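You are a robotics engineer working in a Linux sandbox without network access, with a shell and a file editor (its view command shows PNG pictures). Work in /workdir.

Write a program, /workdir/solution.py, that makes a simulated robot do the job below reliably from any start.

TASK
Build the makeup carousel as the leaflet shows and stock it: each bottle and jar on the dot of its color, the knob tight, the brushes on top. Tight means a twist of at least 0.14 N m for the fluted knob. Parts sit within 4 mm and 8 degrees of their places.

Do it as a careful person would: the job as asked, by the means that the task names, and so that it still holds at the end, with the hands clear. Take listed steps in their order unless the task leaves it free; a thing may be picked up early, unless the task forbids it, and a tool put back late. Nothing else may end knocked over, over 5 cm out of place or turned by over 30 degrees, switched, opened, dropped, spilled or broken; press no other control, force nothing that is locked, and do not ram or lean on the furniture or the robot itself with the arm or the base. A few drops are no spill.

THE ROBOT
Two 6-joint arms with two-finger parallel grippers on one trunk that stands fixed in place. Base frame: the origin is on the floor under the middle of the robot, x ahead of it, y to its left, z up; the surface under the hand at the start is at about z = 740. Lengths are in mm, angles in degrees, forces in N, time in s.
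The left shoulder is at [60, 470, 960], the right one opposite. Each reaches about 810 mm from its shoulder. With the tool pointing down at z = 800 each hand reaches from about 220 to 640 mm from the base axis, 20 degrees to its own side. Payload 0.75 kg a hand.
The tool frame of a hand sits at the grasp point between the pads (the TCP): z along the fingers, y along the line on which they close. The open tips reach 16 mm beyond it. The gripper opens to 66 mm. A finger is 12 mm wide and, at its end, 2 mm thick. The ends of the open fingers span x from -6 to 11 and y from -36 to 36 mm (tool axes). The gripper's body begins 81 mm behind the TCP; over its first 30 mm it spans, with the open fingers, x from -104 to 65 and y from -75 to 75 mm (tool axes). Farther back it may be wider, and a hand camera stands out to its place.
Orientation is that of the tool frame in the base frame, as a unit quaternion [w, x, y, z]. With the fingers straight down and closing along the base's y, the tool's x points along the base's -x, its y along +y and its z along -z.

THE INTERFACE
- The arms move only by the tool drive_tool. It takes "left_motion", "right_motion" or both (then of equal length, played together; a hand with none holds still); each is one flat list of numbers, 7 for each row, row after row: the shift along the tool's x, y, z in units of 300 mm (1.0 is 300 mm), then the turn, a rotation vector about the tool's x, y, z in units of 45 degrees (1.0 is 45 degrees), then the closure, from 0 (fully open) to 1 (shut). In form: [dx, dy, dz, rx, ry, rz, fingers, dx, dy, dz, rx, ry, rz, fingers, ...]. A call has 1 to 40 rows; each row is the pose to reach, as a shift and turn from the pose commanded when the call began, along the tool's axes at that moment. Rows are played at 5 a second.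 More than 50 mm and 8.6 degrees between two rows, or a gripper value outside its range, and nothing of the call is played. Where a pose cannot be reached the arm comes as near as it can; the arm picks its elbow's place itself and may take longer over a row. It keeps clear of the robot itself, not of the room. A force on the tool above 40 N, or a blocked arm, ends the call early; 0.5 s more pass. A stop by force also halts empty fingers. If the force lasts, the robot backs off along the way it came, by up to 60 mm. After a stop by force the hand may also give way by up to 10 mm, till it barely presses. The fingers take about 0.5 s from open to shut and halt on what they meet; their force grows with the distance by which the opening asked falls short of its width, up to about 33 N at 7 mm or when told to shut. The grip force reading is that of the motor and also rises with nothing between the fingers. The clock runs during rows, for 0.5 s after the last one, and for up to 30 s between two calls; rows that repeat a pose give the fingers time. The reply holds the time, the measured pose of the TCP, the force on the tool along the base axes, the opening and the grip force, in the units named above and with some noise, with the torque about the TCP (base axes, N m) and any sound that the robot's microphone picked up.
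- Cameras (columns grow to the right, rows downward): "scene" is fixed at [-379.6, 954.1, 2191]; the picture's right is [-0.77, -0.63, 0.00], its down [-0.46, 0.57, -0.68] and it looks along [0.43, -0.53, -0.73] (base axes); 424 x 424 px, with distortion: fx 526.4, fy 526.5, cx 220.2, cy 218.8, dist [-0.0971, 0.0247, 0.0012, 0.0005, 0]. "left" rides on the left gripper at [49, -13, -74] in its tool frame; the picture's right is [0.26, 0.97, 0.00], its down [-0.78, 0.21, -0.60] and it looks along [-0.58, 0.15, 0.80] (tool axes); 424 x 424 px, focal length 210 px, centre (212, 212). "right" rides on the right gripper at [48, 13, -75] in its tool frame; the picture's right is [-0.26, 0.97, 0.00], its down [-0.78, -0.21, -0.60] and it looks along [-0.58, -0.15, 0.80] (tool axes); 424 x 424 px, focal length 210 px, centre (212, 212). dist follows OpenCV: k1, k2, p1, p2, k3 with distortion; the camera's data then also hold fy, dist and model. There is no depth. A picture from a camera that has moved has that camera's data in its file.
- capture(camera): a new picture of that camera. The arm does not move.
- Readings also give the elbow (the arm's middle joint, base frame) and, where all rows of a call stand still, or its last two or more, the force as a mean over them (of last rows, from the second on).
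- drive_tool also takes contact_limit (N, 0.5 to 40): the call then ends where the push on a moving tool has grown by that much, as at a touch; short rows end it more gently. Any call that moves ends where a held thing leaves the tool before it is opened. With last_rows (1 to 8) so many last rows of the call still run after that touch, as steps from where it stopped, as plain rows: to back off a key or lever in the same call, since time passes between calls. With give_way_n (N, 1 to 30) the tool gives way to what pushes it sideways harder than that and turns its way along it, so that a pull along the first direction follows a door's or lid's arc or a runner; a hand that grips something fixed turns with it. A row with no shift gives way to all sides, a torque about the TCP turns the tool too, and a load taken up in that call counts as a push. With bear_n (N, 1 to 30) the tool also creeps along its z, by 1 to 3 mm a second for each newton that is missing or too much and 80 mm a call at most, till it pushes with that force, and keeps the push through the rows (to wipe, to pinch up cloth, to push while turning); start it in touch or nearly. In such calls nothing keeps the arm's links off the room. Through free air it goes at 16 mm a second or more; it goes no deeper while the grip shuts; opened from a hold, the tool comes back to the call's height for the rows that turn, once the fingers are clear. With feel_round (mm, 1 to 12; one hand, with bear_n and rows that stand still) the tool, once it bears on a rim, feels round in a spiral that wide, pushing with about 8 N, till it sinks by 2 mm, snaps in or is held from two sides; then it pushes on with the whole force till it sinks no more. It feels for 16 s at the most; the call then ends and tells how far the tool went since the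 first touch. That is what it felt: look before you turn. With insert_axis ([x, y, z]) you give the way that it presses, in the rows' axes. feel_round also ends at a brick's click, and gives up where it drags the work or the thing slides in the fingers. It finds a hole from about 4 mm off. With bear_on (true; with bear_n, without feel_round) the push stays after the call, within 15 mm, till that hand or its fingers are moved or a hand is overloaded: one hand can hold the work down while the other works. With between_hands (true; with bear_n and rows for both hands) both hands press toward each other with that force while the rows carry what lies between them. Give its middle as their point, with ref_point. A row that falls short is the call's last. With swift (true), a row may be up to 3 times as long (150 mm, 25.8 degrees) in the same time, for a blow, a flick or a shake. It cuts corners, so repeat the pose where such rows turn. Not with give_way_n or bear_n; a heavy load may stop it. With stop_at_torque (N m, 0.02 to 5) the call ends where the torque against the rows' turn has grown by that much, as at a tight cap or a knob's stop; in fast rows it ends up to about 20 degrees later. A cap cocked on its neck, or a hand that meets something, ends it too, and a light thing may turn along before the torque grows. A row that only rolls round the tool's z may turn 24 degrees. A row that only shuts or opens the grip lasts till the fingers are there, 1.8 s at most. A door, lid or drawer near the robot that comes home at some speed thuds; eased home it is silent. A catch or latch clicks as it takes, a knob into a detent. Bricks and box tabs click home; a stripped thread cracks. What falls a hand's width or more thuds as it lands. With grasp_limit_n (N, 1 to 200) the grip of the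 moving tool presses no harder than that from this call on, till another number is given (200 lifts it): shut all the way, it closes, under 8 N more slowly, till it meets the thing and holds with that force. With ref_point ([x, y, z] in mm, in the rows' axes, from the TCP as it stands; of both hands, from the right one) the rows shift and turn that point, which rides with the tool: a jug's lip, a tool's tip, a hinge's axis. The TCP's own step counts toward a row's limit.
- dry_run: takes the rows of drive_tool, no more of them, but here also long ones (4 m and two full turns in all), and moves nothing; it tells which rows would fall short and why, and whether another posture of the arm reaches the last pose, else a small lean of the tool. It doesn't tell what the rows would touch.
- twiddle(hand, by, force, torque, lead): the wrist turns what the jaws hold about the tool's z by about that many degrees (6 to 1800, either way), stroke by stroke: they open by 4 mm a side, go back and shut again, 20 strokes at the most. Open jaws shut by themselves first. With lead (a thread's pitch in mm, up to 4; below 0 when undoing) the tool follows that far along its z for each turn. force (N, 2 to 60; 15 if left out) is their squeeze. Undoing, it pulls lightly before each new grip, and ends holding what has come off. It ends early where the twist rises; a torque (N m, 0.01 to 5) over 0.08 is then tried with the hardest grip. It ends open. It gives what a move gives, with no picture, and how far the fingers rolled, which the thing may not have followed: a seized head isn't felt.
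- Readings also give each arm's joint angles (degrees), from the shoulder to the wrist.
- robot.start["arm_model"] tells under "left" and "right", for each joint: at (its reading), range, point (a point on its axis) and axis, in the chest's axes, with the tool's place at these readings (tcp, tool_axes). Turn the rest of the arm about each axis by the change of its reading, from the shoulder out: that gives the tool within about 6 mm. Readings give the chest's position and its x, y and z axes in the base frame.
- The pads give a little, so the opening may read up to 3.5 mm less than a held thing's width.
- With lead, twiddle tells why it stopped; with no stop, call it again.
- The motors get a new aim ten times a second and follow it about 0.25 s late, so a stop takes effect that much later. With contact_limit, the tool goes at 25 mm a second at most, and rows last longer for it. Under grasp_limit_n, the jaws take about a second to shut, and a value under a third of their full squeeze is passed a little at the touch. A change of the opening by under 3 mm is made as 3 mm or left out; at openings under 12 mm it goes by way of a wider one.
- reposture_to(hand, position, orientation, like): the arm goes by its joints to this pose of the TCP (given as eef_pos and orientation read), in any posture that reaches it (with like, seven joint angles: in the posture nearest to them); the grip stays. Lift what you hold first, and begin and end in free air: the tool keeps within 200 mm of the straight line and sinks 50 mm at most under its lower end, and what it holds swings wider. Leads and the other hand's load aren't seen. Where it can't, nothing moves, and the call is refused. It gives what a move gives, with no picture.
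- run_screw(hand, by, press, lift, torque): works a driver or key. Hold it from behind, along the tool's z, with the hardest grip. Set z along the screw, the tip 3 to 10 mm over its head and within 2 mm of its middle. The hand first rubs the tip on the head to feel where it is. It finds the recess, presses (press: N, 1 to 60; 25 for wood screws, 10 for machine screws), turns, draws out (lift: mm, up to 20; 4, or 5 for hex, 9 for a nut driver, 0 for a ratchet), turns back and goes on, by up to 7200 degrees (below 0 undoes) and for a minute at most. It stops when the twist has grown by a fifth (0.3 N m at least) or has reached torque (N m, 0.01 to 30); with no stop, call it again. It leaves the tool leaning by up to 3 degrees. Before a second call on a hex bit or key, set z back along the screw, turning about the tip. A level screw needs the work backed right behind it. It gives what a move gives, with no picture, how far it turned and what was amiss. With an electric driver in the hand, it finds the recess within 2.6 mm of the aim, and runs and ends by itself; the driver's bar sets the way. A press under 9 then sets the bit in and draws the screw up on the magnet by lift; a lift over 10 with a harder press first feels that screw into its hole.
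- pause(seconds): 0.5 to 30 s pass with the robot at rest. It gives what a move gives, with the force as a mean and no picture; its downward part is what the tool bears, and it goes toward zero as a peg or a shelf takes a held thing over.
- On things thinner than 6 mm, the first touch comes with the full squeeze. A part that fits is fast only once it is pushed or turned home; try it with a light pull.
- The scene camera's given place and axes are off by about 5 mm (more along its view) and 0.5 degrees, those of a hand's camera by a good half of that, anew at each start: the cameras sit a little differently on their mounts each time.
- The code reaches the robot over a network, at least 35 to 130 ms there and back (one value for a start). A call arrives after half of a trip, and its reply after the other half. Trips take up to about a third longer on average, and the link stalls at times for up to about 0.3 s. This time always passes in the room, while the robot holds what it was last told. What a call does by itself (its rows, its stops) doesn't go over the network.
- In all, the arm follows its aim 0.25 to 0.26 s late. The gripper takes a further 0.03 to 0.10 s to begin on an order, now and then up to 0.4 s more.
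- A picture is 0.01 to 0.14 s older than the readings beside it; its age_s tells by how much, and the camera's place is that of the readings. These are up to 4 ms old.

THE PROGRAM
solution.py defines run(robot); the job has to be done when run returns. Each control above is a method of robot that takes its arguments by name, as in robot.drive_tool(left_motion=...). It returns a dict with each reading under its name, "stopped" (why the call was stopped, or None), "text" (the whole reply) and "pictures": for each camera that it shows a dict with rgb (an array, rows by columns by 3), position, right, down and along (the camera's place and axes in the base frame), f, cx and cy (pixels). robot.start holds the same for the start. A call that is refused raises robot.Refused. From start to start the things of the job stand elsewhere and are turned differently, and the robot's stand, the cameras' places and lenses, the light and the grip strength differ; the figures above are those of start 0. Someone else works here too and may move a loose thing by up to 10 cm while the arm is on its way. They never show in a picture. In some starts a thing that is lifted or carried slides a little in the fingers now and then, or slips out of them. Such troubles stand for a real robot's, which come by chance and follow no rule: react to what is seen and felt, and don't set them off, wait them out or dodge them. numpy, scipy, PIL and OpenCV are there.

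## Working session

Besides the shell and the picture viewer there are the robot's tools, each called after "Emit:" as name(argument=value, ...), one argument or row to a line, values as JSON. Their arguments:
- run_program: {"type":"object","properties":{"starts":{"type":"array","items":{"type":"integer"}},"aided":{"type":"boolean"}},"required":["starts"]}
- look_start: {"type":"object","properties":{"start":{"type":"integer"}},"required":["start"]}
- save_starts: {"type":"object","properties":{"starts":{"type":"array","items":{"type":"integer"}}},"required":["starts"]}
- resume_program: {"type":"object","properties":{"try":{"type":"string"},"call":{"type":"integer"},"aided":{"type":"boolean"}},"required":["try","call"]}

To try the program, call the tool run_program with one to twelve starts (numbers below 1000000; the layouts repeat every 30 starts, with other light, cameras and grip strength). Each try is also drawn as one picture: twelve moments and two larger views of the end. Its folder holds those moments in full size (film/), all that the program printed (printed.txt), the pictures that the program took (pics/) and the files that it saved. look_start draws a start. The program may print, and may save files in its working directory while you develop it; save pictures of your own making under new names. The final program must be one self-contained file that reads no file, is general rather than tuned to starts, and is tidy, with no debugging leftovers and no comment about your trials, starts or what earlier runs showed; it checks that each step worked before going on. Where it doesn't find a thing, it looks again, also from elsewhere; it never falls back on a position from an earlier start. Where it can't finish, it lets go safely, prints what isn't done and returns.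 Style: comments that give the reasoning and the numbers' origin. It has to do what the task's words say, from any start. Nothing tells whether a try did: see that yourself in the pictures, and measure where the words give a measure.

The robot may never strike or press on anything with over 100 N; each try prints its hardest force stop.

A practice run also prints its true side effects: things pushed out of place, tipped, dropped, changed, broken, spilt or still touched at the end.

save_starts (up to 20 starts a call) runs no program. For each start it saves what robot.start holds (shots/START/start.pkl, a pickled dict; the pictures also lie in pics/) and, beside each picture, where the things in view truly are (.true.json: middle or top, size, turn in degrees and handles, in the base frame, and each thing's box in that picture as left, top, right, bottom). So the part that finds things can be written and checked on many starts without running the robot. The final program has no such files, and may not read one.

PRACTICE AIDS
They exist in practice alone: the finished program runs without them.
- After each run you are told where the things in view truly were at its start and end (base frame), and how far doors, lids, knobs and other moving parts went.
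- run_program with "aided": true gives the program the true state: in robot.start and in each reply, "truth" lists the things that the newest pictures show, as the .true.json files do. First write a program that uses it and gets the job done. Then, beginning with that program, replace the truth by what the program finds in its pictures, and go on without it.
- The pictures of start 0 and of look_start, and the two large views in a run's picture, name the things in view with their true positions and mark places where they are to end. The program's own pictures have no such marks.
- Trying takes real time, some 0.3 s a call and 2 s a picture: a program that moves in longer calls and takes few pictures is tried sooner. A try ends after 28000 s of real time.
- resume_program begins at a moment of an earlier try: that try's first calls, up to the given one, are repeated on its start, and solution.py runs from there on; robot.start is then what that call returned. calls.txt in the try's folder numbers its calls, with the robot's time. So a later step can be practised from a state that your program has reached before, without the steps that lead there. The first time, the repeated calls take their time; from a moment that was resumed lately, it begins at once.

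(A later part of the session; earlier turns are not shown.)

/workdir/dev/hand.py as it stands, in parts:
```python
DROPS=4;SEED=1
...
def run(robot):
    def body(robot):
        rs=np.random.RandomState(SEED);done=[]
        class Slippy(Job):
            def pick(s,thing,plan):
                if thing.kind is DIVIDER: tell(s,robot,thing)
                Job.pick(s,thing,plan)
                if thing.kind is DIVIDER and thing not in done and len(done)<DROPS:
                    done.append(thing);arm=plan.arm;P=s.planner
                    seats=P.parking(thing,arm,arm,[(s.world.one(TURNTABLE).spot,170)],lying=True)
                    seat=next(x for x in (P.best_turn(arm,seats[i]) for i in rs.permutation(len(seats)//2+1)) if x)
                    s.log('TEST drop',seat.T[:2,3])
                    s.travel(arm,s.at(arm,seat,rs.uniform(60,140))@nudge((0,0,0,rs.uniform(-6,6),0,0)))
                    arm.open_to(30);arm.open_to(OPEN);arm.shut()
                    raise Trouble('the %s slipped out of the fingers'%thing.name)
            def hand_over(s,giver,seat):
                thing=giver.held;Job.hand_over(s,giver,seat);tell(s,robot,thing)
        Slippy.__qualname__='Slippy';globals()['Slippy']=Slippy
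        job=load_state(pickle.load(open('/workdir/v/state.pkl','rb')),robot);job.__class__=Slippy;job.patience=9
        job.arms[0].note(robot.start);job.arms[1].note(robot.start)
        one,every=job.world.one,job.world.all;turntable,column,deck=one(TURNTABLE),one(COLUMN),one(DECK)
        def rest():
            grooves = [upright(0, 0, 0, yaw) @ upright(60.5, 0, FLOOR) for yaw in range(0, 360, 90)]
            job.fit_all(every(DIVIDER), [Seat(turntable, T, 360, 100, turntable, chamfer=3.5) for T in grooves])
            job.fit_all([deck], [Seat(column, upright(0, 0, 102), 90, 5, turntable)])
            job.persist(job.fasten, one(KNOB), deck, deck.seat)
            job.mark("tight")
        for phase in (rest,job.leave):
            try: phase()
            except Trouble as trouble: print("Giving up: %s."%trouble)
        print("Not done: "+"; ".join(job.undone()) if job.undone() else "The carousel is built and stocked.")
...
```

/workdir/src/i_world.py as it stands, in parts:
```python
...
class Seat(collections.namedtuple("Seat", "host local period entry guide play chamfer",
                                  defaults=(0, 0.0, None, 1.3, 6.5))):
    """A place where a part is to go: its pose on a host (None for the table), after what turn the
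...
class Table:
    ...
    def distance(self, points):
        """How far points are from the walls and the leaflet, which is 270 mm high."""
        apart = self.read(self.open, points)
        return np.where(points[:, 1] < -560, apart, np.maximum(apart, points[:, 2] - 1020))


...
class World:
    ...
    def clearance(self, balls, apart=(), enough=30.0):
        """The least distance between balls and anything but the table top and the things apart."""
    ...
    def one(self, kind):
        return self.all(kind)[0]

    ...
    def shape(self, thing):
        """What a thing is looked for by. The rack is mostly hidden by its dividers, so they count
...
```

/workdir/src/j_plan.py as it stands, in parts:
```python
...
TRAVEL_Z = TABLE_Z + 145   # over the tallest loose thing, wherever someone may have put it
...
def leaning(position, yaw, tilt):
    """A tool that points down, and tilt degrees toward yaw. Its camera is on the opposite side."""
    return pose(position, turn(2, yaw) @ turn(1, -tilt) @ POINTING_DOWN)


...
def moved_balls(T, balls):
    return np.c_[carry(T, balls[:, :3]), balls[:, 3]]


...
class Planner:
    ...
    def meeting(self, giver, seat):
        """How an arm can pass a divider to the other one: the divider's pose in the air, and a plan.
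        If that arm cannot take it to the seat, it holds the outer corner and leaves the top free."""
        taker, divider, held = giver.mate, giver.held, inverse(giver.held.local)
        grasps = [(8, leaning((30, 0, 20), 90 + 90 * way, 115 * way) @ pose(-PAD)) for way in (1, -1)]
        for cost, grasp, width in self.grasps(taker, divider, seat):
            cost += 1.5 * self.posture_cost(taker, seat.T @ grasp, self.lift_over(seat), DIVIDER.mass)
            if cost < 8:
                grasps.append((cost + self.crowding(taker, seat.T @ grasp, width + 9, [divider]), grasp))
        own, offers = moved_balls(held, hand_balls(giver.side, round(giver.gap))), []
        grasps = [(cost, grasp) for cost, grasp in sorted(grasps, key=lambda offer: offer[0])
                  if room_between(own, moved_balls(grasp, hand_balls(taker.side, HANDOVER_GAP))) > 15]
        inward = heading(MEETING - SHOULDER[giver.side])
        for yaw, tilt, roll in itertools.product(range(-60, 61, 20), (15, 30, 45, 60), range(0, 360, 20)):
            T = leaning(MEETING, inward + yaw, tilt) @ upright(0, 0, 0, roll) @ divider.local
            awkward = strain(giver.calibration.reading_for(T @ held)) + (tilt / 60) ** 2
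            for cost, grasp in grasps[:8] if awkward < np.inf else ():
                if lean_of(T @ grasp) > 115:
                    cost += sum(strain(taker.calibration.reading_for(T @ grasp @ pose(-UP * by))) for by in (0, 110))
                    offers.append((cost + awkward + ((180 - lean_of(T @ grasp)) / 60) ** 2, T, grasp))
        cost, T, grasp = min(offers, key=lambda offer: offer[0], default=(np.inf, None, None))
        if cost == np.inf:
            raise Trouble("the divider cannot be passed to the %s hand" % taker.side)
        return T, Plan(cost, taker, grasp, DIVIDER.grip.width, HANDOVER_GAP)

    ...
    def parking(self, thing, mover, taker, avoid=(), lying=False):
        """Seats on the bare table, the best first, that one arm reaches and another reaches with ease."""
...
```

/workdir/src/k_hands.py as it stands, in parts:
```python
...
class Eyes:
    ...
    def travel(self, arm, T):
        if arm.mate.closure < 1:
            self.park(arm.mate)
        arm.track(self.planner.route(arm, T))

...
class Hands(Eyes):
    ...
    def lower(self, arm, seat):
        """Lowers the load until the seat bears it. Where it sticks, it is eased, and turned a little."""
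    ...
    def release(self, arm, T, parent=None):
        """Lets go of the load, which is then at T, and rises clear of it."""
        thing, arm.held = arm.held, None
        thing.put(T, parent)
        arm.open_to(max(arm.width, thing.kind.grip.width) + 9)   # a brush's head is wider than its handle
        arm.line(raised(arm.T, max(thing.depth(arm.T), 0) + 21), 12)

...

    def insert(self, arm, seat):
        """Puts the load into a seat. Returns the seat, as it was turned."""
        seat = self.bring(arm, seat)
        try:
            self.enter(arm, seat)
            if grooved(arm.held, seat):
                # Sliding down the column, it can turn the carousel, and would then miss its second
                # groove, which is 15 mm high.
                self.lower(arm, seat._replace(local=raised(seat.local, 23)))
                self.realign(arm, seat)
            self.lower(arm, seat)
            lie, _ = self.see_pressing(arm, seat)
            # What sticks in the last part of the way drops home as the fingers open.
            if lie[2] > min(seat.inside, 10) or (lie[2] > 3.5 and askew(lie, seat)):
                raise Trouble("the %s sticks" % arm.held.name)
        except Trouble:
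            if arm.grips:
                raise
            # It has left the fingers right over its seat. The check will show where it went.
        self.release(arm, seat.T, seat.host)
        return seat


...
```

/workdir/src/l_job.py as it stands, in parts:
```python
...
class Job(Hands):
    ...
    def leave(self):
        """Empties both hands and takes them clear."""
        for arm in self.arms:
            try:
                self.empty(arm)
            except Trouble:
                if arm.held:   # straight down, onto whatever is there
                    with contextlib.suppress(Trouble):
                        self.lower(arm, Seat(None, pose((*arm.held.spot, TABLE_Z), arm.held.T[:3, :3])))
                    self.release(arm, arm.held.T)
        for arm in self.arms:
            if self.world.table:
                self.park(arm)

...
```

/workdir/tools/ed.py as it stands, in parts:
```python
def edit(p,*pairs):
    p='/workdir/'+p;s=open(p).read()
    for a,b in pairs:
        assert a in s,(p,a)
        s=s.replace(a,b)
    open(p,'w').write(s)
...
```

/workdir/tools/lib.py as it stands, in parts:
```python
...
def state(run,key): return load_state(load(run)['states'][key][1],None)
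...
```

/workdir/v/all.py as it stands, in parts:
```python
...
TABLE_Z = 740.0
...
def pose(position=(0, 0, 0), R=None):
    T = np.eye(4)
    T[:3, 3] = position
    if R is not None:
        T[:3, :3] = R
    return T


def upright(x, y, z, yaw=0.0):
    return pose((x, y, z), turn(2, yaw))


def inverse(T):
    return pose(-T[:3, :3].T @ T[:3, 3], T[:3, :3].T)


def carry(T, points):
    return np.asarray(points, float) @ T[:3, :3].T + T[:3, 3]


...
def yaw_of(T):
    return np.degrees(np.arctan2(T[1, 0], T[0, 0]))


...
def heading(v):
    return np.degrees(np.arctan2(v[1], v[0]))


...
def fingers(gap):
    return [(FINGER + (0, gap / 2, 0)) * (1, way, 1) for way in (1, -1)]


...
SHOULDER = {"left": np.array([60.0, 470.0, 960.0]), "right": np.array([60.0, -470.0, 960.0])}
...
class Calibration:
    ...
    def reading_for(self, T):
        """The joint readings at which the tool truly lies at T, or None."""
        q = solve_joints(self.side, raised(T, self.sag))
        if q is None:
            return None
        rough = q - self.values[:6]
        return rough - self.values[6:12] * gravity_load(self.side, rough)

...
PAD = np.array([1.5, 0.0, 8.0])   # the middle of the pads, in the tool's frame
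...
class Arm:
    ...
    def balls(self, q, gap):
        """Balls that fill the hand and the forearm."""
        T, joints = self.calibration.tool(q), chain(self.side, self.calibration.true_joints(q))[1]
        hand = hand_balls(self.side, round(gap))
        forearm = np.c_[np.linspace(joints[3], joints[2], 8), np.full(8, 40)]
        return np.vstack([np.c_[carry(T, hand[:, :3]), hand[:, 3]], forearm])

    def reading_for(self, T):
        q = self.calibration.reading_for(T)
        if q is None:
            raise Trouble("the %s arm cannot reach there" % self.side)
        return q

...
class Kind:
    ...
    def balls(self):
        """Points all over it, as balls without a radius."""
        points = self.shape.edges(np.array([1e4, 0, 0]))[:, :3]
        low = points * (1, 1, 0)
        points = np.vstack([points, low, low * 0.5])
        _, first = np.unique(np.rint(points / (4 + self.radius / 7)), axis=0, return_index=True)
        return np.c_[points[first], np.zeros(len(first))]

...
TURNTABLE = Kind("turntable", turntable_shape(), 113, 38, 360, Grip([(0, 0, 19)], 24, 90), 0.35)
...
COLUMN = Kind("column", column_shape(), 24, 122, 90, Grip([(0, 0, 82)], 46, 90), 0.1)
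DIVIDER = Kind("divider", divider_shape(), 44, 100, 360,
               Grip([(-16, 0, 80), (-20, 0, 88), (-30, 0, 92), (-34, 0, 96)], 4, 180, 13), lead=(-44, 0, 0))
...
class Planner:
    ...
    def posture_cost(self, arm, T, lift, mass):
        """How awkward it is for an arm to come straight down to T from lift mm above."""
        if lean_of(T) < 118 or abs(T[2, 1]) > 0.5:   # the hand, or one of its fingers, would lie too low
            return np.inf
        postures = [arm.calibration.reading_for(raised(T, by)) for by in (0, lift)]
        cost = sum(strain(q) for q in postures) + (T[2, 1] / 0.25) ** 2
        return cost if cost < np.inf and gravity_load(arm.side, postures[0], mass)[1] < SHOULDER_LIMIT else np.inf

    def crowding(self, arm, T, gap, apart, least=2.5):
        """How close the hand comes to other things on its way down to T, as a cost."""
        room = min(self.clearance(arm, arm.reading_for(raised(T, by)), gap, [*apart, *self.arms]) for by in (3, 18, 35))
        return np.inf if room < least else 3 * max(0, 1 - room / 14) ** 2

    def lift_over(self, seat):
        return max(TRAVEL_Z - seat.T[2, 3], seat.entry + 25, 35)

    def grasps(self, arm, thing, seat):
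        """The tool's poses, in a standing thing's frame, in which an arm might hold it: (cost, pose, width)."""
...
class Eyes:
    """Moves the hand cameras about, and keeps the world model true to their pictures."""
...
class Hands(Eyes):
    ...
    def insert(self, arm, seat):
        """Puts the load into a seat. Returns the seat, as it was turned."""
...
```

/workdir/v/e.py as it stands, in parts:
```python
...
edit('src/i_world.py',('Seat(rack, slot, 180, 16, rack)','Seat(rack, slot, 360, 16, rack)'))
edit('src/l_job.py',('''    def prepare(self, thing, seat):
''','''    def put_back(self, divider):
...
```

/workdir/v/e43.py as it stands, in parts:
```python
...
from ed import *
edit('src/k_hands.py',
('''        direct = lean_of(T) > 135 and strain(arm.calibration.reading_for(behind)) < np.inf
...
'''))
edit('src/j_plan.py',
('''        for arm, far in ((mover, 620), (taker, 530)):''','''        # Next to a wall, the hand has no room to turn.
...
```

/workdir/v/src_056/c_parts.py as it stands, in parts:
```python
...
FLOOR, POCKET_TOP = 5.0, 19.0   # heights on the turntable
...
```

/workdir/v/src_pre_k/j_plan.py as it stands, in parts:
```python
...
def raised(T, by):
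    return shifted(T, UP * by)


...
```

```bash
cd /workdir; cat v/sheet.py; ls runs/060_start3/pics | head -80; cat tools/rp.py
```

```text
import sys,glob,numpy as np,cv2,os
run,a,b=sys.argv[1],int(sys.argv[2]),int(sys.argv[3]);size=int(sys.argv[4]) if len(sys.argv)>4 else 240
fs=sorted((f for f in glob.glob(f'/workdir/runs/{run}/pics/*.png') if 'scene' not in f),key=lambda f:int(os.path.basename(f).split('_')[0]))
fs=[f for f in fs if a<=int(os.path.basename(f).split('_')[0])<=b]
T=[]
for f in fs:
    im=cv2.resize(cv2.imread(f),(size,size),interpolation=cv2.INTER_AREA);cv2.putText(im,os.path.basename(f)[:-4],(3,14),0,.5,(0,0,255),1);T.append(im)
w=1700//size;T+=[T[0]*0]*(-len(T)%w)
cv2.imwrite('/workdir/v/a.png',np.vstack([np.hstack(T[i:i+w]) for i in range(0,len(T),w)]))
510_left.json
510_left.png
511_scene.json
511_scene.png
518_right.json
518_right.png
520_right.json
520_right.png
530_scene.json
530_scene.png
536_right.json
536_right.png
539_right.json
539_right.png
541_right.json
541_right.png
543_right.json
543_right.png
546_right.json
546_right.png
547_scene.json
547_scene.png
549_right.json
549_right.png
551_right.json
551_right.png
560_right.json
560_right.png
564_left.json
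564_left.png
567_left.json
567_left.png
573_scene.json
573_scene.png
580_right.json
580_right.png
581_left.json
581_left.png
582_right.json
582_right.png
589_right.json
589_right.png
591_right.json
591_right.png
596_right.json
596_right.png
605_right.json
605_right.png
609_right.json
609_right.png
616_right.json
616_right.png
622_right.json
622_right.png
627_right.json
627_right.png
633_right.json
633_right.png
639_right.json
639_right.png
645_right.json
645_right.png
646_scene.json
646_scene.png
647_scene.json
647_scene.png
648_scene.json
648_scene.png
649_scene.json
649_scene.png
650_scene.json
650_scene.png
651_scene.json
651_scene.png
652_scene.json
652_scene.png
653_scene.json
653_scene.png
656_right.json
656_right.png
"""replays the survey of a clean run from its saved pictures"""
from lib import *
import os
from PIL import Image
Eyes.log=lambda s,*a:None
Eyes.mark=lambda s,*a:None
def files(run):
    return sorted((f for f in glob.glob(f'/workdir/runs/{run}/pics/*.png') if 'scene' not in f),key=lambda f:int(os.path.basename(f).split('_')[0]))
def picture(f,cal):
    side='left' if 'left' in f else 'right';j=json.load(open(f[:-3]+'json'))
    R=Rotation.from_matrix(np.c_[j['right'],j['down'],j['along']]).as_matrix()
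    q=Calibration(side).reading_for(pose(j['position'],R)@inverse(camera_mount(side)))
    p=Picture(dict(j,rgb=np.asarray(Image.open(f).convert('RGB'))),cal[side],q);p.file=f;p.cover_fingers(OPEN);return p
class FakeArm:
    def __init__(s,side): s.side=side;s.q=None
    def track(s,*a): pass
    def reading_for(s,T): return np.zeros(6)
def replay(run):
    fs=[f for f in files(run) if int(os.path.basename(f).split('_')[0])>0][:18]
    h=Eyes.__new__(Eyes);h.world=World();h.arms=[FakeArm('left'),FakeArm('right')];P=[]
    for a in h.arms: a.q=np.zeros(6)
    def tour(arm,aside=0):
        ps=[picture(f,{arm.side:arm.calibration}) for f in fs if arm.side in f];P.extend(ps);return ps
    h.tour=tour
    try: h.survey(0);err=''
    except Trouble as e: err=str(e)
    del h.tour
    return h,P,err
```

```bash
cd /workdir; python3 v/sheet.py 060_start3 549 656 340
```

```text
(no output)
```

View /workdir/v/a.png

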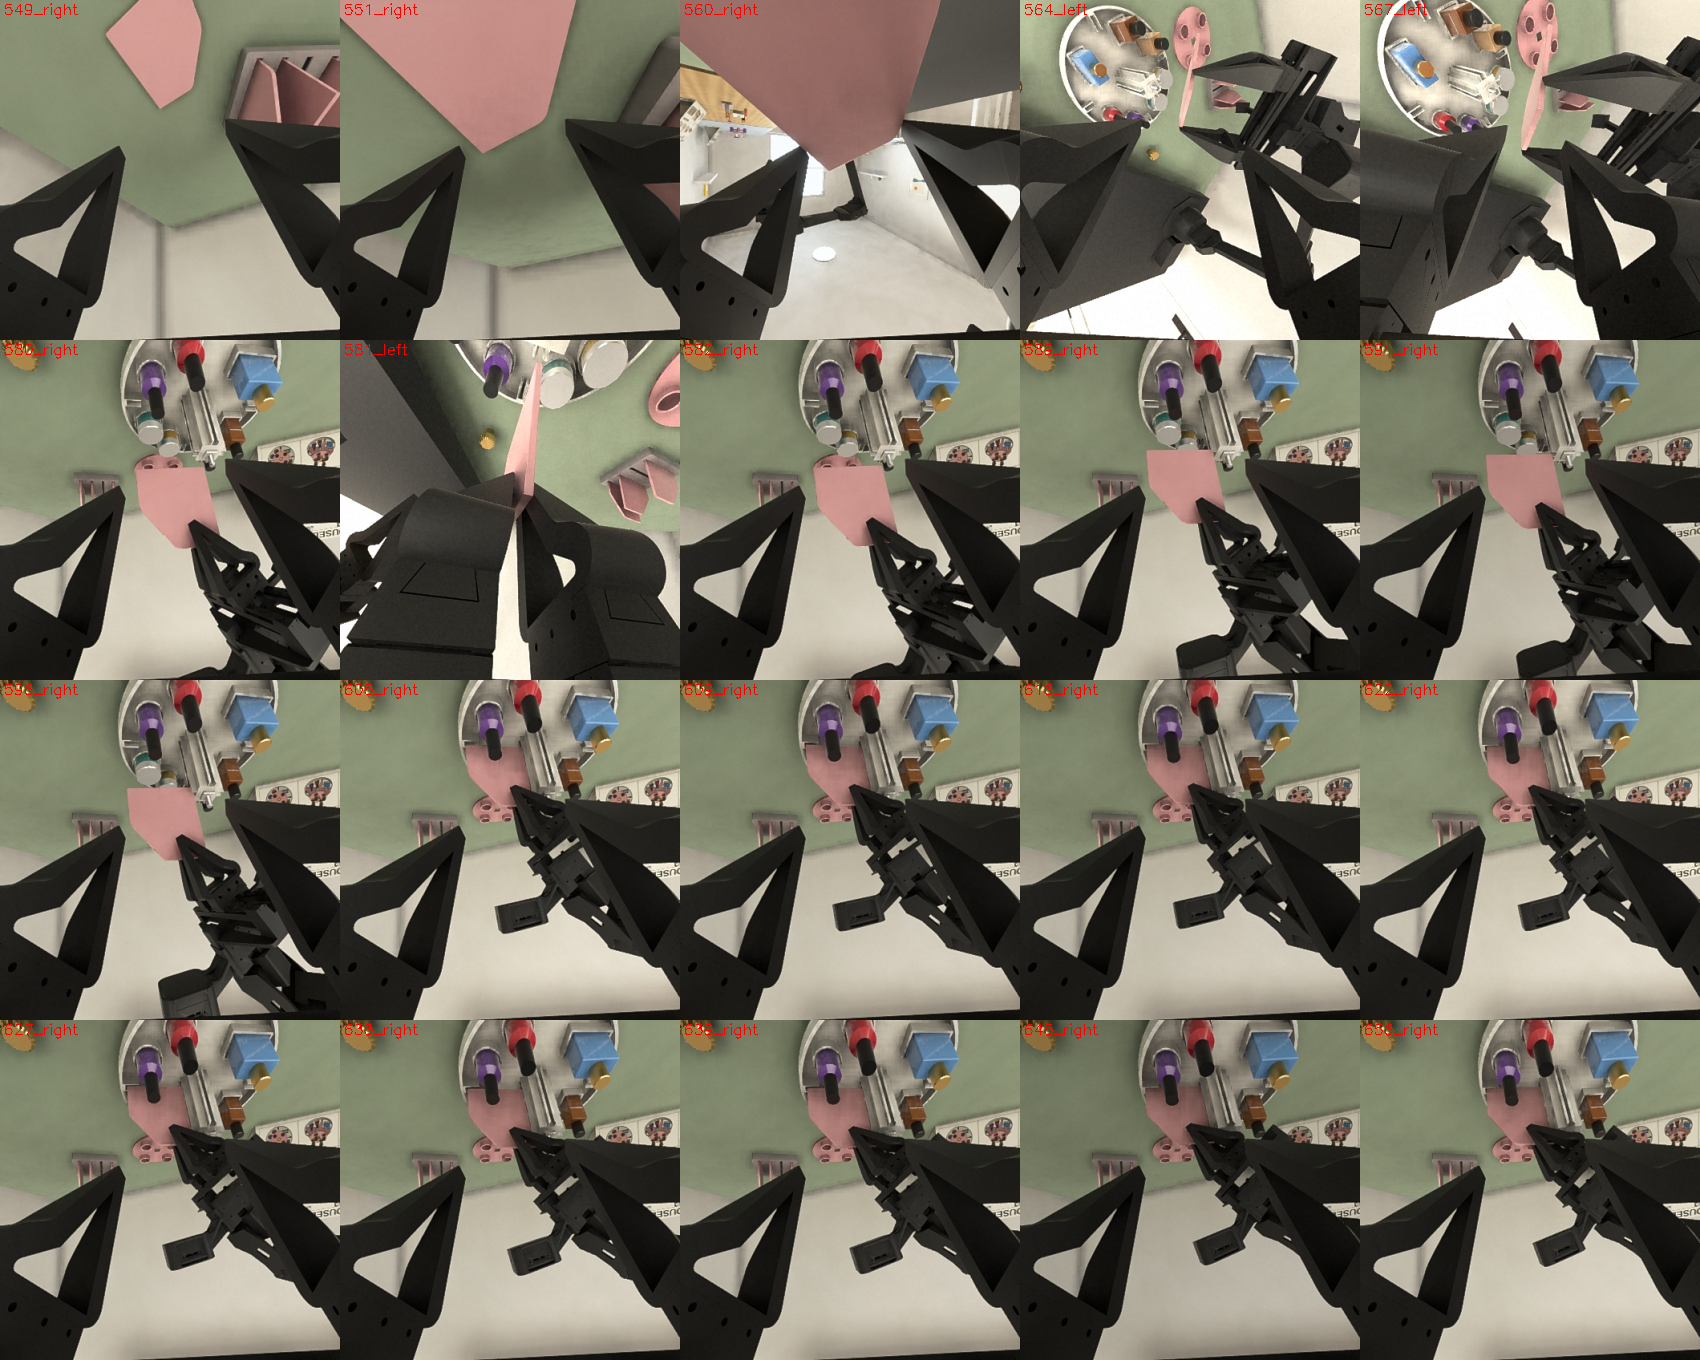

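```bash
cd /workdir/tools; grep -n "DIVIDER\b" ../src/c_parts.py | head; grep -n "COLUMN = " -A8 ../src/c_parts.py; cat > t15.py <<'E'
from lib import *
Eyes.log=lambda s,*a:None
h=state('060_start3','trouble2');l,r=h.arms;d=l.held;w=h.world;col=w.one(COLUMN);tt=w.one(TURNTABLE)
print('tool in divider',inverse(d.local))
b=l.balls(l.q,l.gap)
for t in w.things:
    if t is not d:
        g=t.kind.shape.distance(carry(inverse(t.T),b[:,:3]))-b[:,3]
        if g.min()<25: print(t.name,g.min().round(1),carry(inverse(l.T),b[g.argmin(),:3]),b[g.argmin(),3],carry(inverse(t.T),b[g.argmin(),:3]))
grooves = [upright(0, 0, 0, yaw) @ upright(60.5, 0, FLOOR) for yaw in range(0, 360, 90)]
for T in grooves:
  seat=Seat(tt,T,360,100,tt,chamfer=3.5)
  for arm in h.arms:
    o=[]
    for cost,grasp,width in h.planner.grasps(arm,d,seat):
        c=cost+1.5*h.planner.posture_cost(arm,seat.T@grasp,h.planner.lift_over(seat),DIVIDER.mass)
        if c<8:
            room=h.planner.clearance(arm,arm.reading_for(seat.T@grasp),width+9,[d,*h.arms])
            o.append((round(c+h.planner.crowding(arm,seat.T@grasp,width+9,[d]),1),round(room,1),grasp[:3,2].round(2).tolist(),grasp[0,0].round(2),carry(grasp,PAD).round().tolist()))
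    print(arm.side,round(yaw_of(seat.T)),sorted(o)[:3])
E
python3 t15.py
```

```text
tool in divider [[ -0.78  -0.     0.62 -17.97]
 [ -0.     1.    -0.     0.7 ]
 [ -0.62  -0.    -0.78  84.54]
 [  0.     0.     0.     1.  ]]
column 0.2 [  8.  -21.5 -54. ] 17.0 [  5.86 -20.43 135.26]
left -108 [(np.float64(2.6), np.float64(1.3), [0.47, 0.0, -0.88], np.float64(-0.88), [-16.0, 0.0, 80.0]), (np.float64(3.4), np.float64(3.1), [0.47, 0.0, -0.88], np.float64(-0.88), [-20.0, 0.0, 88.0]), (np.float64(3.7), np.float64(-0.5), [0.59, 0.0, -0.81], np.float64(-0.81), [-20.0, 0.0, 88.0])]
right -108 [(np.float64(0.3), np.float64(10.3), [-0.17, 0.0, -0.98], np.float64(0.98), [-16.0, 0.0, 80.0]), (np.float64(0.3), np.float64(14.2), [-0.34, 0.0, -0.94], np.float64(0.94), [-16.0, 0.0, 80.0]), (np.float64(0.7), np.float64(13.2), [-0.47, 0.0, -0.88], np.float64(0.88), [-16.0, 0.0, 80.0])]
left -18 [(np.float64(2.5), np.float64(1.3), [0.47, 0.0, -0.88], np.float64(-0.88), [-16.0, 0.0, 80.0]), (np.float64(3.2), np.float64(3.1), [0.47, 0.0, -0.88], np.float64(-0.88), [-20.0, 0.0, 88.0]), (np.float64(3.6), np.float64(-0.5), [0.59, 0.0, -0.81], np.float64(-0.81), [-20.0, 0.0, 88.0])]
right -18 [(np.float64(1.0), np.float64(6.2), [0.17, 0.0, -0.98], np.float64(-0.98), [-16.0, 0.0, 80.0]), (np.float64(1.1), np.float64(9.0), [0.0, 0.0, -1.0], np.float64(-1.0), [-16.0, 0.0, 80.0]), (np.float64(1.2), np.float64(10.3), [-0.17, 0.0, -0.98], np.float64(0.98), [-16.0, 0.0, 80.0])]
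left 72 [(np.float64(0.3), np.float64(11.6), [-0.34, 0.0, -0.94], np.float64(0.94), [-16.0, 0.0, 80.0]), (np.float64(0.5), np.float64(9.1), [-0.47, 0.0, -0.88], np.float64(0.88), [-16.0, 0.0, 80.0]), (np.float64(0.5), np.float64(10.3), [-0.17, 0.0, -0.98], np.float64(0.98), [-16.0, 0.0, 80.0])]
right 72 [(np.float64(1.1), np.float64(6.2), [0.17, 0.0, -0.98], np.float64(-0.98), [-16.0, 0.0, 80.0]), (np.float64(1.6), np.float64(4.5), [0.34, 0.0, -0.94], np.float64(-0.94), [-16.0, 0.0, 80.0]), (np.float64(2.1), np.float64(1.3), [0.47, 0.0, -0.88], np.float64(-0.88), [-16.0, 0.0, 80.0])]
left 162 [(np.float64(0.2), np.float64(14.2), [-0.34, 0.0, -0.94], np.float64(0.94), [-16.0, 0.0, 80.0]), (np.float64(0.4), np.float64(10.3), [-0.17, 0.0, -0.98], np.float64(0.98), [-16.0, 0.0, 80.0]), (np.float64(0.5), np.float64(13.2), [-0.47, 0.0, -0.88], np.float64(0.88), [-16.0, 0.0, 80.0])]
right 162 [(np.float64(0.2), np.float64(14.2), [-0.34, 0.0, -0.94], np.float64(0.94), [-16.0, 0.0, 80.0]), (np.float64(0.3), np.float64(10.3), [-0.17, 0.0, -0.98], np.float64(0.98), [-16.0, 0.0, 80.0]), (np.float64(0.5), np.float64(13.2), [-0.47, 0.0, -0.88], np.float64(0.88), [-16.0, 0.0, 80.0])]
```

```bash
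cd /workdir; python3 - <<'E'
import sys;sys.path.insert(0,'tools')
from ed import *
edit('src/j_plan.py',("""            if cost < 8:
                grasps.append((cost + self.crowding(taker, seat.T @ grasp, width + 9, [divider]), grasp))""",
"""            if cost < 8:   # a grip taken in the air is less exact, so the fingers get more room at the column
                grasps.append((cost + self.crowding(taker, seat.T @ grasp, width + 9, [divider], least=8), grasp))"""))
edit('dev/hand.py',("len(done)<DROPS:","len(done)<DROPS and time.time()-t0<700:"),("done=[]","done=[];t0=time.time()"),("job.patience=9","job.patience=7"))
E
cd tools; cat flat.py | head -50; cd ..; python3 tools/build.py hand
```

```text
"""planning only: how often a flat divider gets into the carousel"""
from dry import *
import builtins
class Stop(Exception): pass
World.sight=lambda s,*a,**k:Fit(np.eye(4),0,0,0)
class Pic: camera=np.eye(4)
DryArm.look=lambda s:Pic
DryArm.settle=lambda s,*a:None
class D(Dry):
    def see_deck(s,d,p): return d.T
    def fit_all(s,things,seats):
        if things[0].kind is DIVIDER: s.seats=seats;raise Stop
        super().fit_all(things,seats)
    def recover(s,t): pass
    def post(s,*a): pass
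    def take(s,thing,plan): plan.arm.wide=plan.width;s.out.append(plan.arm.side[0]+'%d'%(180-lean_of(plan.grasp)));super().take(thing,plan)
    def log(s,*a):
        if a[0]=='meet': s.out.append('[%.1f %d]'%(a[1],a[3]))
        if a[0]=='stow': s.out.append('%s:%s%.0f/%d'%(a[1].split()[-1][:3],a[2][0],a[3],a[5]))
def prep(n):
    j=D(n)
    for t in j.world.things: t.tried=[]
    try: j.build()
    except Stop: pass
    return j
if __name__=='__main__':
  good=tot=0
  for n in eval(sys.argv[1]):
    j=prep(n);w=j.world;rs=np.random.RandomState(n);rack=w.one(EMPTY_RACK);tt=w.one(TURNTABLE)
    saved=[(t,t.parent,t.local,t.seat) for t in w.things]
    for k in range(int(sys.argv[2])):
        for t,p,l,h in saved: t.parent,t.local,t.seat,t.tried=p,l,h,[]
        for a in j.arms: a.held=None;a.q=a.reading_for(rest_pose(a.side));a.gap=66;a.closure=0
        ds=w.all(DIVIDER);order=rs.permutation(4);th=ds[order[0]];so=rs.permutation(4)
        for i,m in zip(order[1:1+rs.randint(4)],so[1:]): ds[i].put(j.seats[m].T,tt)
        for _ in range(300):
            at=rack.spot+(tt.spot-rack.spot)*rs.uniform(0,1)+rs.normal(size=2)*60
            th.put(upright(*at,TABLE_Z,rs.uniform(0,360))@TOPPLED[DIVIDER][0][1][rs.randint(8)])
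            b=moved_balls(th.T,DIVIDER.balls)
            if w.clearance(b,[th])>1 and b[:,0].min()>185 and norm(at-tt.spot)>150: break
        j.out=[];j.warn=set();t0=time.time();said=[];j.seen=lambda:None
        desc=(n,so[0],th.ball[0][:2].round(),round(norm(th.ball[0][:2]-tt.spot)),round(norm(th.ball[0][:2]-SHOULDER['right'][:2])))
        pr=builtins.print;builtins.print=lambda *a:said.append(a[0][a[0].index(':')+2:][:40])
        j.patience=3
        try: j.persist(j.fit,th,j.seats[so[0]]);ok=True
        except Trouble: ok=False
        builtins.print=pr;good+=ok;tot+=1
        print(ok,*desc,*j.out[:7],sorted(set(said)),sorted(j.warn)[:2],round(time.time()-t0),flush=True)
  print(good,'of',tot)
2966 lines
```

Emit:
resume_program(
  try="059_start3",
  call=461,
  aided=true,
)

```text
start 3: the program ran to its end; ended at 1450 s after 329 calls; force stops 0; side effects: none; picture: runs/061_start3/film.png
truly, at the start (base frame, mm): carousel foot middle [396.0, 32.0, 766.0], turned -87.0 degrees; glide ring middle [212.0, -146.0, 746.0], turned -68.0 degrees; big turntable middle [439.0, 253.0, 759.0], turned -1.0 degrees; nail lacquer middle [423.0, -485.0, 777.0], turned 162.0 degrees; nail lacquer middle [385.0, -288.0, 777.0], turned -174.0 degrees; balm jar middle [352.0, -118.0, 760.0], turned 167.0 degrees; balm jar middle [247.0, -40.0, 760.0], turned 152.0 degrees; foundation bottle middle [428.0, -92.0, 781.0], turned 103.0 degrees; foundation bottle middle [388.0, -197.0, 781.0], turned -57.0 degrees; perfume bottle middle [516.0, -491.0, 779.0], turned 14.0 degrees; grooved column middle [209.0, 247.0, 801.0], turned -108.0 degrees; divider middle [582.0, -317.0, 794.0], turned -32.0 degrees; divider middle [567.0, -340.0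, 794.0], turned 148.0 degrees; divider middle [552.0, -364.0, 794.0], turned -32.0 degrees; divider middle [537.0, -388.0, 794.0], turned 148.0 degrees; top deck middle [565.0, -159.0, 750.0], turned 67.0 degrees
truly, at the end (base frame, mm): big turntable middle [352.0, -40.0, 785.0], turned -113.0 degrees; nail lacquer middle [271.0, -45.0, 808.0], turned 106.0 degrees; nail lacquer middle [290.0, -92.0, 808.0], turned 94.0 degrees; balm jar middle [357.0, -120.0, 791.0], turned 12.0 degrees; balm jar middle [404.0, -102.0, 791.0], turned 7.0 degrees; foundation bottle middle [432.0, -35.0, 812.0], turned -22.0 degrees; foundation bottle middle [414.0, 13.0, 812.0], turned -114.0 degrees; perfume bottle middle [321.0, 33.0, 810.0], turned 67.0 degrees; grooved column middle [352.0, -40.0, 832.0], turned 68.0 degrees; divider middle [299.0, 9.0, 819.0], turned 31.0 degrees; divider middle [328.0, -95.0, 821.0], turned -113.0 degrees; divider middle [552.0, -364.0, 794.0], turned -32.0 degrees; divider middle [408.0, -64.0, 821.0], turned -23.0 degrees; top deck middle [565.0, -159.0, 750.0], turned 67.0 degrees; kabuki brush middle [451.0, 460.0, 775.0], turned -120.0 degrees; kabuki brush middle [314.0, 442.0, 775.0], turned -123.0 degrees
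293 Try 5 with the divider: the divider cannot be passed to the right hand.
294 Giving up: the divider would not go into its place.
329 Not done: the deck is not in its place; the brush is not in its place; the brush is not in its place; the
```

```bash
cd /workdir; grep -v "lowered\|slid?\|spot turntable\|rocked" runs/061_start3/log.txt | cut -c1-200
```

```text
0 plan divider right 2.9 20
1 TRUTH [([582.0, -317.0, 794.0], 0), ([567.0, -340.0, 794.0], 0), ([552.0, -364.0, 794.0], 0), ([537.0, -388.0, 794.0], 0)] MODEL [ 566. -340.  794.] 0
8 spot rack [ 0.11  0.27 -0.3  -0.11] 0.94 0.29
10 spot rack [ 0.18  0.08 -0.51 -0.08] 0.96 0.18
15 grip 2.9 [ 1.    0.32  0.39 -0.02  0.4   0.07]
15 TEST drop [ 460. -520.]
20 SAY Try 1 with the divider: the divider slipped out of the fingers.
21 MARK trouble1 28 3 123
30 spot rack [-0.04  0.24 -0.12  0.28] 0.79 0.39
30 lean False [array([0., 0., 0., 0., 0., 0.]), array([ 0., -0.,  0.,  0.,  0.,  0.]), array([-0., -0.,  0.,  0.,  0.,  0.]), array([ 0.,  0.,  0.,  0.,  0., -0.])]
30 spot rack [ 0.01 -0.03 -0.12 -0.  ] 0.91 0.43
33 spot divider [-0.19 -4.98 -0.   -0.06] 0.14 0.5
35 spot divider [-0.06  5.37  0.    0.58] 0.02 0.5
38 spot divider [ 0.3  -0.16 -0.07  0.04] 0.98 0.5
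39 TRUTH [([582.0, -317.0, 794.0], 0), ([493.0, -583.0, 742.0], 90), ([552.0, -364.0, 794.0], 0), ([537.0, -388.0, 794.0], 0)] MODEL [ 493. -583.  742.] 90
41 spot divider [-0.38 -0.16 -0.52  0.02] 0.96 0.39
43 spot divider [ 0.9  -0.17 -1.55  0.02] 0.94 0.29
47 grip 60.8 [ 0.77 -0.35  2.76  0.01  0.08  0.01]
47 meet 9.0 115 120.29093319199461
51 held right [-1.31  0.27  1.65 -0.29 -0.82 -0.27] 0.97 0.25
54 offered [ 2.02 -0.7   4.25  0.71  1.08  1.37] 0.73 0.45
57 offered [-3.73 -0.55  1.86 -0.15  2.95 -0.38] 0.78 0.42
59 grip 2.9 [-0.12  0.04  2.   -0.09 -0.68 -0.55]
62 TRUTH [([582.0, -317.0, 794.0], 0), ([298.0, 23.0, 1065.0], 119), ([552.0, -364.0, 794.0], 0), ([537.0, -388.0, 794.0], 0)] MODEL [ 301.   26. 1064.] 115
62 meet 1.6 20 70.0
66 held left [-0.    0.34  0.    0.65  0.    0.35] 0.68 0.25
69 offered [ 0.39 -1.09  0.05  0.77 -0.91  0.56] 0.96 0.49
72 offered [ 0.39 -0.43 -3.82 -0.04 -1.22  0.09] 0.93 0.49
74 grip 2.9 [ 2.02  0.36 -0.41 -0.28  0.27 -0.01]
77 TRUTH [([582.0, -317.0, 794.0], 0), ([317.0, -41.0, 1017.0], 75), ([552.0, -364.0, 794.0], 0), ([537.0, -388.0, 794.0], 0)] MODEL [ 315.  -42. 1019.] 72
87 post [ 1.78 -1.22  0.01] 0.84 0.37
87 held left [-2.39 -0.    2.21  0.    3.05 -0.  ] 0.77 0.5
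87 held right [ 0.    0.2   0.    0.01  0.   -0.05] 0.93 0.3
88 held left [-0.06 -0.    0.03  0.   -0.02 -0.  ] 0.77 0.5
92 held left [ 0.1  -0.    0.07  0.    0.47 -0.  ] 0.88 0.49
92 lie [ 2.95 -0.12 92.99  0.18 -0.49  0.15] 0.1 [0.6, 0.9, 4.6]
101 held left [ 0.44 -0.   -0.57  0.    0.12 -0.  ] 0.77 0.36
107 held left [ 0.13 -0.   -0.26  0.   -0.27 -0.  ] 0.83 0.26
107 lie [-0.92  0.68  0.43  0.13  0.23 -0.05] 0.2 [-1.7, -3.2, 0.3]
110 after [ 0.07  0.06  1.26  0.39 -0.4  -0.51] 0.83 0.26
110 MARK divider1 200 16 142
110 plan divider right 2.7 10
111 TRUTH [([582.0, -317.0, 794.0], 0), ([331.0, -96.0, 821.0], 0), ([552.0, -364.0, 794.0], 0), ([537.0, -388.0, 794.0], 0)] MODEL [ 536. -388.  794.] 0
117 spot rack [-0.05  0.26 -0.23 -0.18] 0.88 0.4
119 spot rack [ 0.02 -0.23 -0.32 -0.01] 0.89 0.36
123 grip 2.9 [ 0.09 -0.82  1.41  0.26 -0.29  0.03]
123 TEST drop [ 385. -445.]
128 SAY Try 1 with the divider: the divider slipped out of the fingers.
129 MARK trouble2 225 17 142
138 spot rack [-0.02 -0.42 -0.11  0.3 ] 0.78 0.42
138 lean False [array([0., 0., 0., 0., 0., 0.]), array([0., 0., 0., 0., 0., 0.]), array([ 0.,  0.,  0.,  0.,  0., -0.])]
138 spot rack [ 0.03  0.06 -0.11 -0.03] 0.89 0.48
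140 spot divider [-0.  0.  0.  0.] 0.0 0.5
143 spot divider [-0.54  4.11  0.    0.98] 0.02 0.5
146 spot divider [ 0.16  0.14  0.07 -0.03] 0.99 0.5
147 TRUTH [([582.0, -317.0, 794.0], 0), ([331.0, -96.0, 821.0], 0), ([552.0, -364.0, 794.0], 0), ([363.0, -359.0, 742.0], 90)] MODEL [ 362. -359.  742.] 90
149 spot divider [ 0.35  0.1  -0.04 -0.  ] 0.98 0.5
151 spot divider [-0.06  0.45 -0.01  0.01] 0.86 0.5
158 grip 56.7 [-0.12  3.16  2.19 -0.08 -0.17 -0.28]
158 meet 9.0 115 120.29093319199461
161 held right [-2.14  0.49  0.54 -0.28  0.86  1.51] 0.99 0.38
163 offered [-0.91  0.31 -0.64  0.55 -1.4  -2.39] 0.87 0.44
166 offered [-1.11  0.47  0.19 -0.08 -1.18  0.38] 0.94 0.37
170 grip 2.9 [-1.2   0.46  0.4   0.13 -0.4   0.82]
173 TRUTH [([582.0, -317.0, 794.0], 0), ([331.0, -96.0, 821.0], 0), ([552.0, -364.0, 794.0], 0), ([356.0, 24.0, 1059.0], 119)] MODEL [ 355.   23. 1056.] 121
173 meet 2.6 10 55.00000000000001
178 held left [ 0.    0.48  0.    0.26  0.   -0.3 ] 0.97 0.29
181 offered [ 1.01 -2.12 -0.2  -0.64  0.06  0.24] 0.98 0.43
184 offered [ 0.96  0.07 -1.72  0.02  0.76 -0.07] 0.94 0.43
186 grip 2.9 [ 0.65  1.21 -0.55 -0.4  -0.06 -0.18]
189 TRUTH [([582.0, -317.0, 794.0], 0), ([331.0, -96.0, 821.0], 0), ([552.0, -364.0, 794.0], 0), ([315.0, -47.0, 1034.0], 53)] MODEL [ 313.  -46. 1031.] 55
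200 post [ 1.49 -2.22  0.3 ] 0.82 0.36
200 held left [ 1.78 -0.   -5.94 -0.   -1.48 -0.  ] 0.87 0.5
200 held right [0.   0.37 0.   0.13 0.   0.06] 0.98 0.28
201 held left [ 0.24 -0.    0.05  0.   -0.28 -0.  ] 0.9 0.5
207 held left [-0.25 -0.   -0.41 -0.    0.21  0.  ] 0.92 0.49
207 lie [ 2.74  0.7  96.98  0.46 -0.6  -0.12] 0.4 [14.3, 15.2, 2.0]
209 held left [-0.19 -0.    0.03 -0.   -0.14  0.  ] 0.92 0.49
209 lie [-0.03  1.19 92.04  0.79  0.22  0.17] 0.5 [2.3, 2.0, 1.2]
220 held left [-0.44  0.    0.1  -0.    1.06 -0.  ] 0.86 0.34
228 held left [ 1.26 -0.    0.45 -0.   -1.08 -0.  ] 0.82 0.26
228 lie [ 0.32  1.07  1.85  0.55  0.97 -0.16] 0.2 [7.4, 7.1, 1.4]
231 after [ 1.07  0.26 -1.57 -0.78  1.05 -2.25] 0.97 0.22
231 MARK divider2 430 31 143
231 plan divider right 1.1 10
232 TRUTH [([582.0, -317.0, 794.0], 0), ([330.0, -97.0, 821.0], 0), ([552.0, -364.0, 794.0], 0), ([409.0, -63.0, 821.0], 0)] MODEL [ 580. -316.  794.] 0
239 spot rack [-0.26  0.07 -0.19 -0.25] 0.94 0.44
241 spot rack [ 0.13 -0.14 -0.22 -0.04] 0.92 0.4
245 grip 2.9 [-0.01 -0.71  0.57  0.27  0.12  0.34]
245 TEST drop [ 460. -520.]
250 SAY Try 1 with the divider: the divider slipped out of the fingers.
251 MARK trouble3 456 31 143
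259 spot rack [ 0.08  0.15 -0.07  0.18] 0.82 0.48
259 lean False [array([ 0.,  0.,  0.,  0.,  0., -0.]), array([0., 0., 0., 0., 0., 0.])]
259 spot rack [ 0.03  0.   -0.08  0.02] 0.95 0.61
262 spot divider [-0.01  5.8  -0.   -0.99] 0.07 0.5
264 spot divider [-1.59 -6.09 -0.   -2.39] 0.11 0.5
267 spot divider [ 0.2  -0.15 -0.13  0.03] 0.98 0.5
268 TRUTH [([488.0, -553.0, 742.0], 90), ([330.0, -97.0, 821.0], 0), ([552.0, -364.0, 794.0], 0), ([409.0, -63.0, 821.0], 0)] MODEL [ 487. -553.  742.] 90
270 spot divider [-0.12 -0.11 -0.67  0.01] 0.84 0.37
272 spot divider [ 0.35 -0.17 -0.72  0.01] 0.98 0.29
276 grip 59.9 [-0.36  2.26  2.31 -0.47 -0.29 -0.03]
276 meet 9.0 115 120.29093319199461
280 held right [-1.23  0.48  1.22 -0.1  -0.47 -0.99] 0.99 0.25
282 offered [-1.96 -2.28 -4.53 -0.91  1.16  1.53] 0.63 0.5
285 offered [-2.41 -0.12 -0.31  0.66  1.6  -0.11] 0.73 0.41
287 grip 2.9 [-0.05 -0.03  1.8  -0.11 -0.48 -0.63]
290 TRUTH [([295.0, 23.0, 1064.0], 119), ([330.0, -97.0, 821.0], 0), ([552.0, -364.0, 794.0], 0), ([409.0, -63.0, 821.0], 0)] MODEL [ 286.   24. 1065.] 116
290 SAY Try 2 with the divider: the divider cannot be passed to the right hand.
291 MARK trouble4 518 41 143
291 SAY Try 3 with the divider: the divider cannot be passed to the right hand.
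292 MARK trouble5 519 41 143
292 SAY Try 4 with the divider: the divider cannot be passed to the right hand.
293 MARK trouble6 519 41 143
293 SAY Try 5 with the divider: the divider cannot be passed to the right hand.
294 MARK trouble7 520 42 143
294 SAY Giving up: the divider would not go into its place.
321 held left [ 0.   -0.25 -0.    0.61  0.    1.09] 0.42 0.25
329 SAY Not done: the deck is not in its place; the brush is not in its place; the brush is not in its place; the brush is not in its place; the brush is not in its place; the knob is not in its place
```

```bash
cd /workdir/tools; sed -i 's/room=h.planner.clearance(arm,arm.reading_for(seat.T@grasp)/room=h.planner.clearance(arm,arm.reading_for(raised(seat.T@grasp,3))/' t15.py; python3 t15.py | sed 's/np.float64//g' | tail -8; cd ..; python3 - <<'E'
import sys;sys.path.insert(0,'tools')
from ed import *
edit('src/j_plan.py',("[divider], least=8), grasp))","[divider], least=5.5), grasp))"))
edit('src/l_job.py',("""                if arm.held:   # straight down, onto whatever is there
                    with contextlib.suppress(Trouble):
                        self.lower(arm, Seat(None, pose((*arm.held.spot, TABLE_Z), arm.held.T[:3, :3])))
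                    self.release(arm, arm.held.T)
""","""                if arm.held:
                    self.lay_down(arm)
"""))
edit('src/k_hands.py',('''    def insert(self, arm, seat):
''','''    def lay_down(self, arm):
        """The last resort: lowers the load onto a bare patch of the table, however it hangs in the fingers."""
        thing = arm.held
        with contextlib.suppress(Trouble):
            for seat in self.planner.parking(thing, arm, arm, lying=True)[:1]:
                outward = heading(seat.T[:3, 3] - SHOULDER[arm.side])
                self.travel(arm, leaning((*seat.T[:2, 3], TRAVEL_Z + 120), outward, 0))
        with contextlib.suppress(Trouble):
            balls = np.vstack([moved_balls(thing.T, thing.kind.balls), arm.balls(arm.q, arm.gap)])
            self.lower(arm, Seat(None, raised(thing.T, TABLE_Z + 2 - (balls[:, 2] - balls[:, 3]).min())))
        self.release(arm, thing.T)

    def insert(self, arm, seat):
'''))
edit('dev/hand.py',("SEED=1","SEED=2"),("""                if thing.kind is DIVIDER and thing not in done and len""","""                if thing.kind is DIVIDER and thing not in done and (done.append(thing) or len(done)>2) and len"""),("len(done)<DROPS and time.time()-t0<700:\n                    done.append(thing);arm","len(done)<9:\n                    arm"))
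E
sed -n 9,22p dev/hand.py; python3 tools/build.py hand
```

```text
left -108 [((2.6), (3.8), [0.47, 0.0, -0.88], (-0.88), [-16.0, 0.0, 80.0]), ((3.4), (3.8), [0.47, 0.0, -0.88], (-0.88), [-20.0, 0.0, 88.0]), ((3.7), (2.5), [0.59, 0.0, -0.81], (-0.81), [-20.0, 0.0, 88.0])]
right -108 [((0.3), (10.3), [-0.17, 0.0, -0.98], (0.98), [-16.0, 0.0, 80.0]), ((0.3), (14.2), [-0.34, 0.0, -0.94], (0.94), [-16.0, 0.0, 80.0]), ((0.7), (13.4), [-0.47, 0.0, -0.88], (0.88), [-16.0, 0.0, 80.0])]
left -18 [((2.5), (3.8), [0.47, 0.0, -0.88], (-0.88), [-16.0, 0.0, 80.0]), ((3.2), (3.8), [0.47, 0.0, -0.88], (-0.88), [-20.0, 0.0, 88.0]), ((3.6), (2.5), [0.59, 0.0, -0.81], (-0.81), [-20.0, 0.0, 88.0])]
right -18 [((1.0), (6.3), [0.17, 0.0, -0.98], (-0.98), [-16.0, 0.0, 80.0]), ((1.1), (9.5), [0.0, 0.0, -1.0], (-1.0), [-16.0, 0.0, 80.0]), ((1.2), (10.3), [-0.17, 0.0, -0.98], (0.98), [-16.0, 0.0, 80.0])]
left 72 [((0.3), (12.7), [-0.34, 0.0, -0.94], (0.94), [-16.0, 0.0, 80.0]), ((0.5), (10.3), [-0.17, 0.0, -0.98], (0.98), [-16.0, 0.0, 80.0]), ((0.5), (12.1), [-0.47, 0.0, -0.88], (0.88), [-16.0, 0.0, 80.0])]
right 72 [((1.1), (6.3), [0.17, 0.0, -0.98], (-0.98), [-16.0, 0.0, 80.0]), ((1.6), (4.5), [0.34, 0.0, -0.94], (-0.94), [-16.0, 0.0, 80.0]), ((2.1), (3.8), [0.47, 0.0, -0.88], (-0.88), [-16.0, 0.0, 80.0])]
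left 162 [((0.2), (14.2), [-0.34, 0.0, -0.94], (0.94), [-16.0, 0.0, 80.0]), ((0.4), (10.3), [-0.17, 0.0, -0.98], (0.98), [-16.0, 0.0, 80.0]), ((0.5), (13.4), [-0.47, 0.0, -0.88], (0.88), [-16.0, 0.0, 80.0])]
right 162 [((0.2), (14.2), [-0.34, 0.0, -0.94], (0.94), [-16.0, 0.0, 80.0]), ((0.3), (10.3), [-0.17, 0.0, -0.98], (0.98), [-16.0, 0.0, 80.0]), ((0.5), (13.4), [-0.47, 0.0, -0.88], (0.88), [-16.0, 0.0, 80.0])]
            def pick(s,thing,plan):
                if thing.kind is DIVIDER: tell(s,robot,thing)
                Job.pick(s,thing,plan)
                if thing.kind is DIVIDER and thing not in done and (done.append(thing) or len(done)>2) and len(done)<9:
                    arm=plan.arm;P=s.planner
                    seats=P.parking(thing,arm,arm,[(s.world.one(TURNTABLE).spot,170)],lying=True)
                    seat=next(x for x in (P.best_turn(arm,seats[i]) for i in rs.permutation(len(seats)//2+1)) if x)
                    s.log('TEST drop',seat.T[:2,3])
                    s.travel(arm,s.at(arm,seat,rs.uniform(60,140))@nudge((0,0,0,rs.uniform(-6,6),0,0)))
                    arm.open_to(30);arm.open_to(OPEN);arm.shut()
                    raise Trouble('the %s slipped out of the fingers'%thing.name)
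            def hand_over(s,giver,seat):
                thing=giver.held;Job.hand_over(s,giver,seat);tell(s,robot,thing)
        Slippy.__qualname__='Slippy';globals()['Slippy']=Slippy
2976 lines
```

Emit:
resume_program(
  try="059_start3",
  call=461,
  aided=true,
)

```text
start 3: the program ran to its end; ended at 1758 s after 564 calls; force stops 0; side effects: none; picture: runs/062_start3/film.png
truly, at the start (base frame, mm): carousel foot middle [396.0, 32.0, 766.0], turned -87.0 degrees; glide ring middle [212.0, -146.0, 746.0], turned -68.0 degrees; big turntable middle [439.0, 253.0, 759.0], turned -1.0 degrees; nail lacquer middle [423.0, -485.0, 777.0], turned 162.0 degrees; nail lacquer middle [385.0, -288.0, 777.0], turned -174.0 degrees; balm jar middle [352.0, -118.0, 760.0], turned 167.0 degrees; balm jar middle [247.0, -40.0, 760.0], turned 152.0 degrees; foundation bottle middle [428.0, -92.0, 781.0], turned 103.0 degrees; foundation bottle middle [388.0, -197.0, 781.0], turned -57.0 degrees; perfume bottle middle [516.0, -491.0, 779.0], turned 14.0 degrees; grooved column middle [209.0, 247.0, 801.0], turned -108.0 degrees; divider middle [582.0, -317.0, 794.0], turned -32.0 degrees; divider middle [567.0, -340.0, 794.0], turned 148.0 degrees; divider middle [552.0, -364.0, 794.0], turned -32.0 degrees; divider middle [537.0, -388.0, 794.0], turned 148.0 degrees; top deck middle [565.0, -159.0, 750.0], turned 67.0 degrees
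truly, at the end (base frame, mm): big turntable middle [353.0, -40.0, 785.0], turned -112.0 degrees; nail lacquer middle [272.0, -46.0, 808.0], turned 107.0 degrees; nail lacquer middle [292.0, -93.0, 808.0], turned 94.0 degrees; balm jar middle [359.0, -120.0, 791.0], turned 13.0 degrees; balm jar middle [406.0, -101.0, 791.0], turned 8.0 degrees; perfume bottle middle [321.0, 31.0, 810.0], turned 70.0 degrees; grooved column middle [353.0, -40.0, 832.0], turned 66.0 degrees; divider middle [410.0, -63.0, 821.0], turned -22.0 degrees; divider middle [329.0, -98.0, 821.0], turned -112.0 degrees; divider middle [297.0, -17.0, 821.0], turned 159.0 degrees; divider middle [376.0, 17.0, 821.0], turned 68.0 degrees; top deck middle [353.0, -40.0, 883.0], turned 63.0 degrees; kabuki brush middle [451.0, 460.0, 775.0], turned -120.0 degrees; kabuki brush middle [314.0, 442.0, 775.0], turned -123.0 degrees; kabuki brush middle [231.0, 104.0, 775.0], turned 143.0 degrees; kabuki brush middle [392.0, 446.0, 775.0], turned -180.0 degrees
109 Try 1 with the divider: the divider slipped out of the fingers.
222 Try 1 with the divider: the divider slipped out of the fingers.
564 Not done: the brush is not in its place; the brush is not in its place; the brush is not in its place; the
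```

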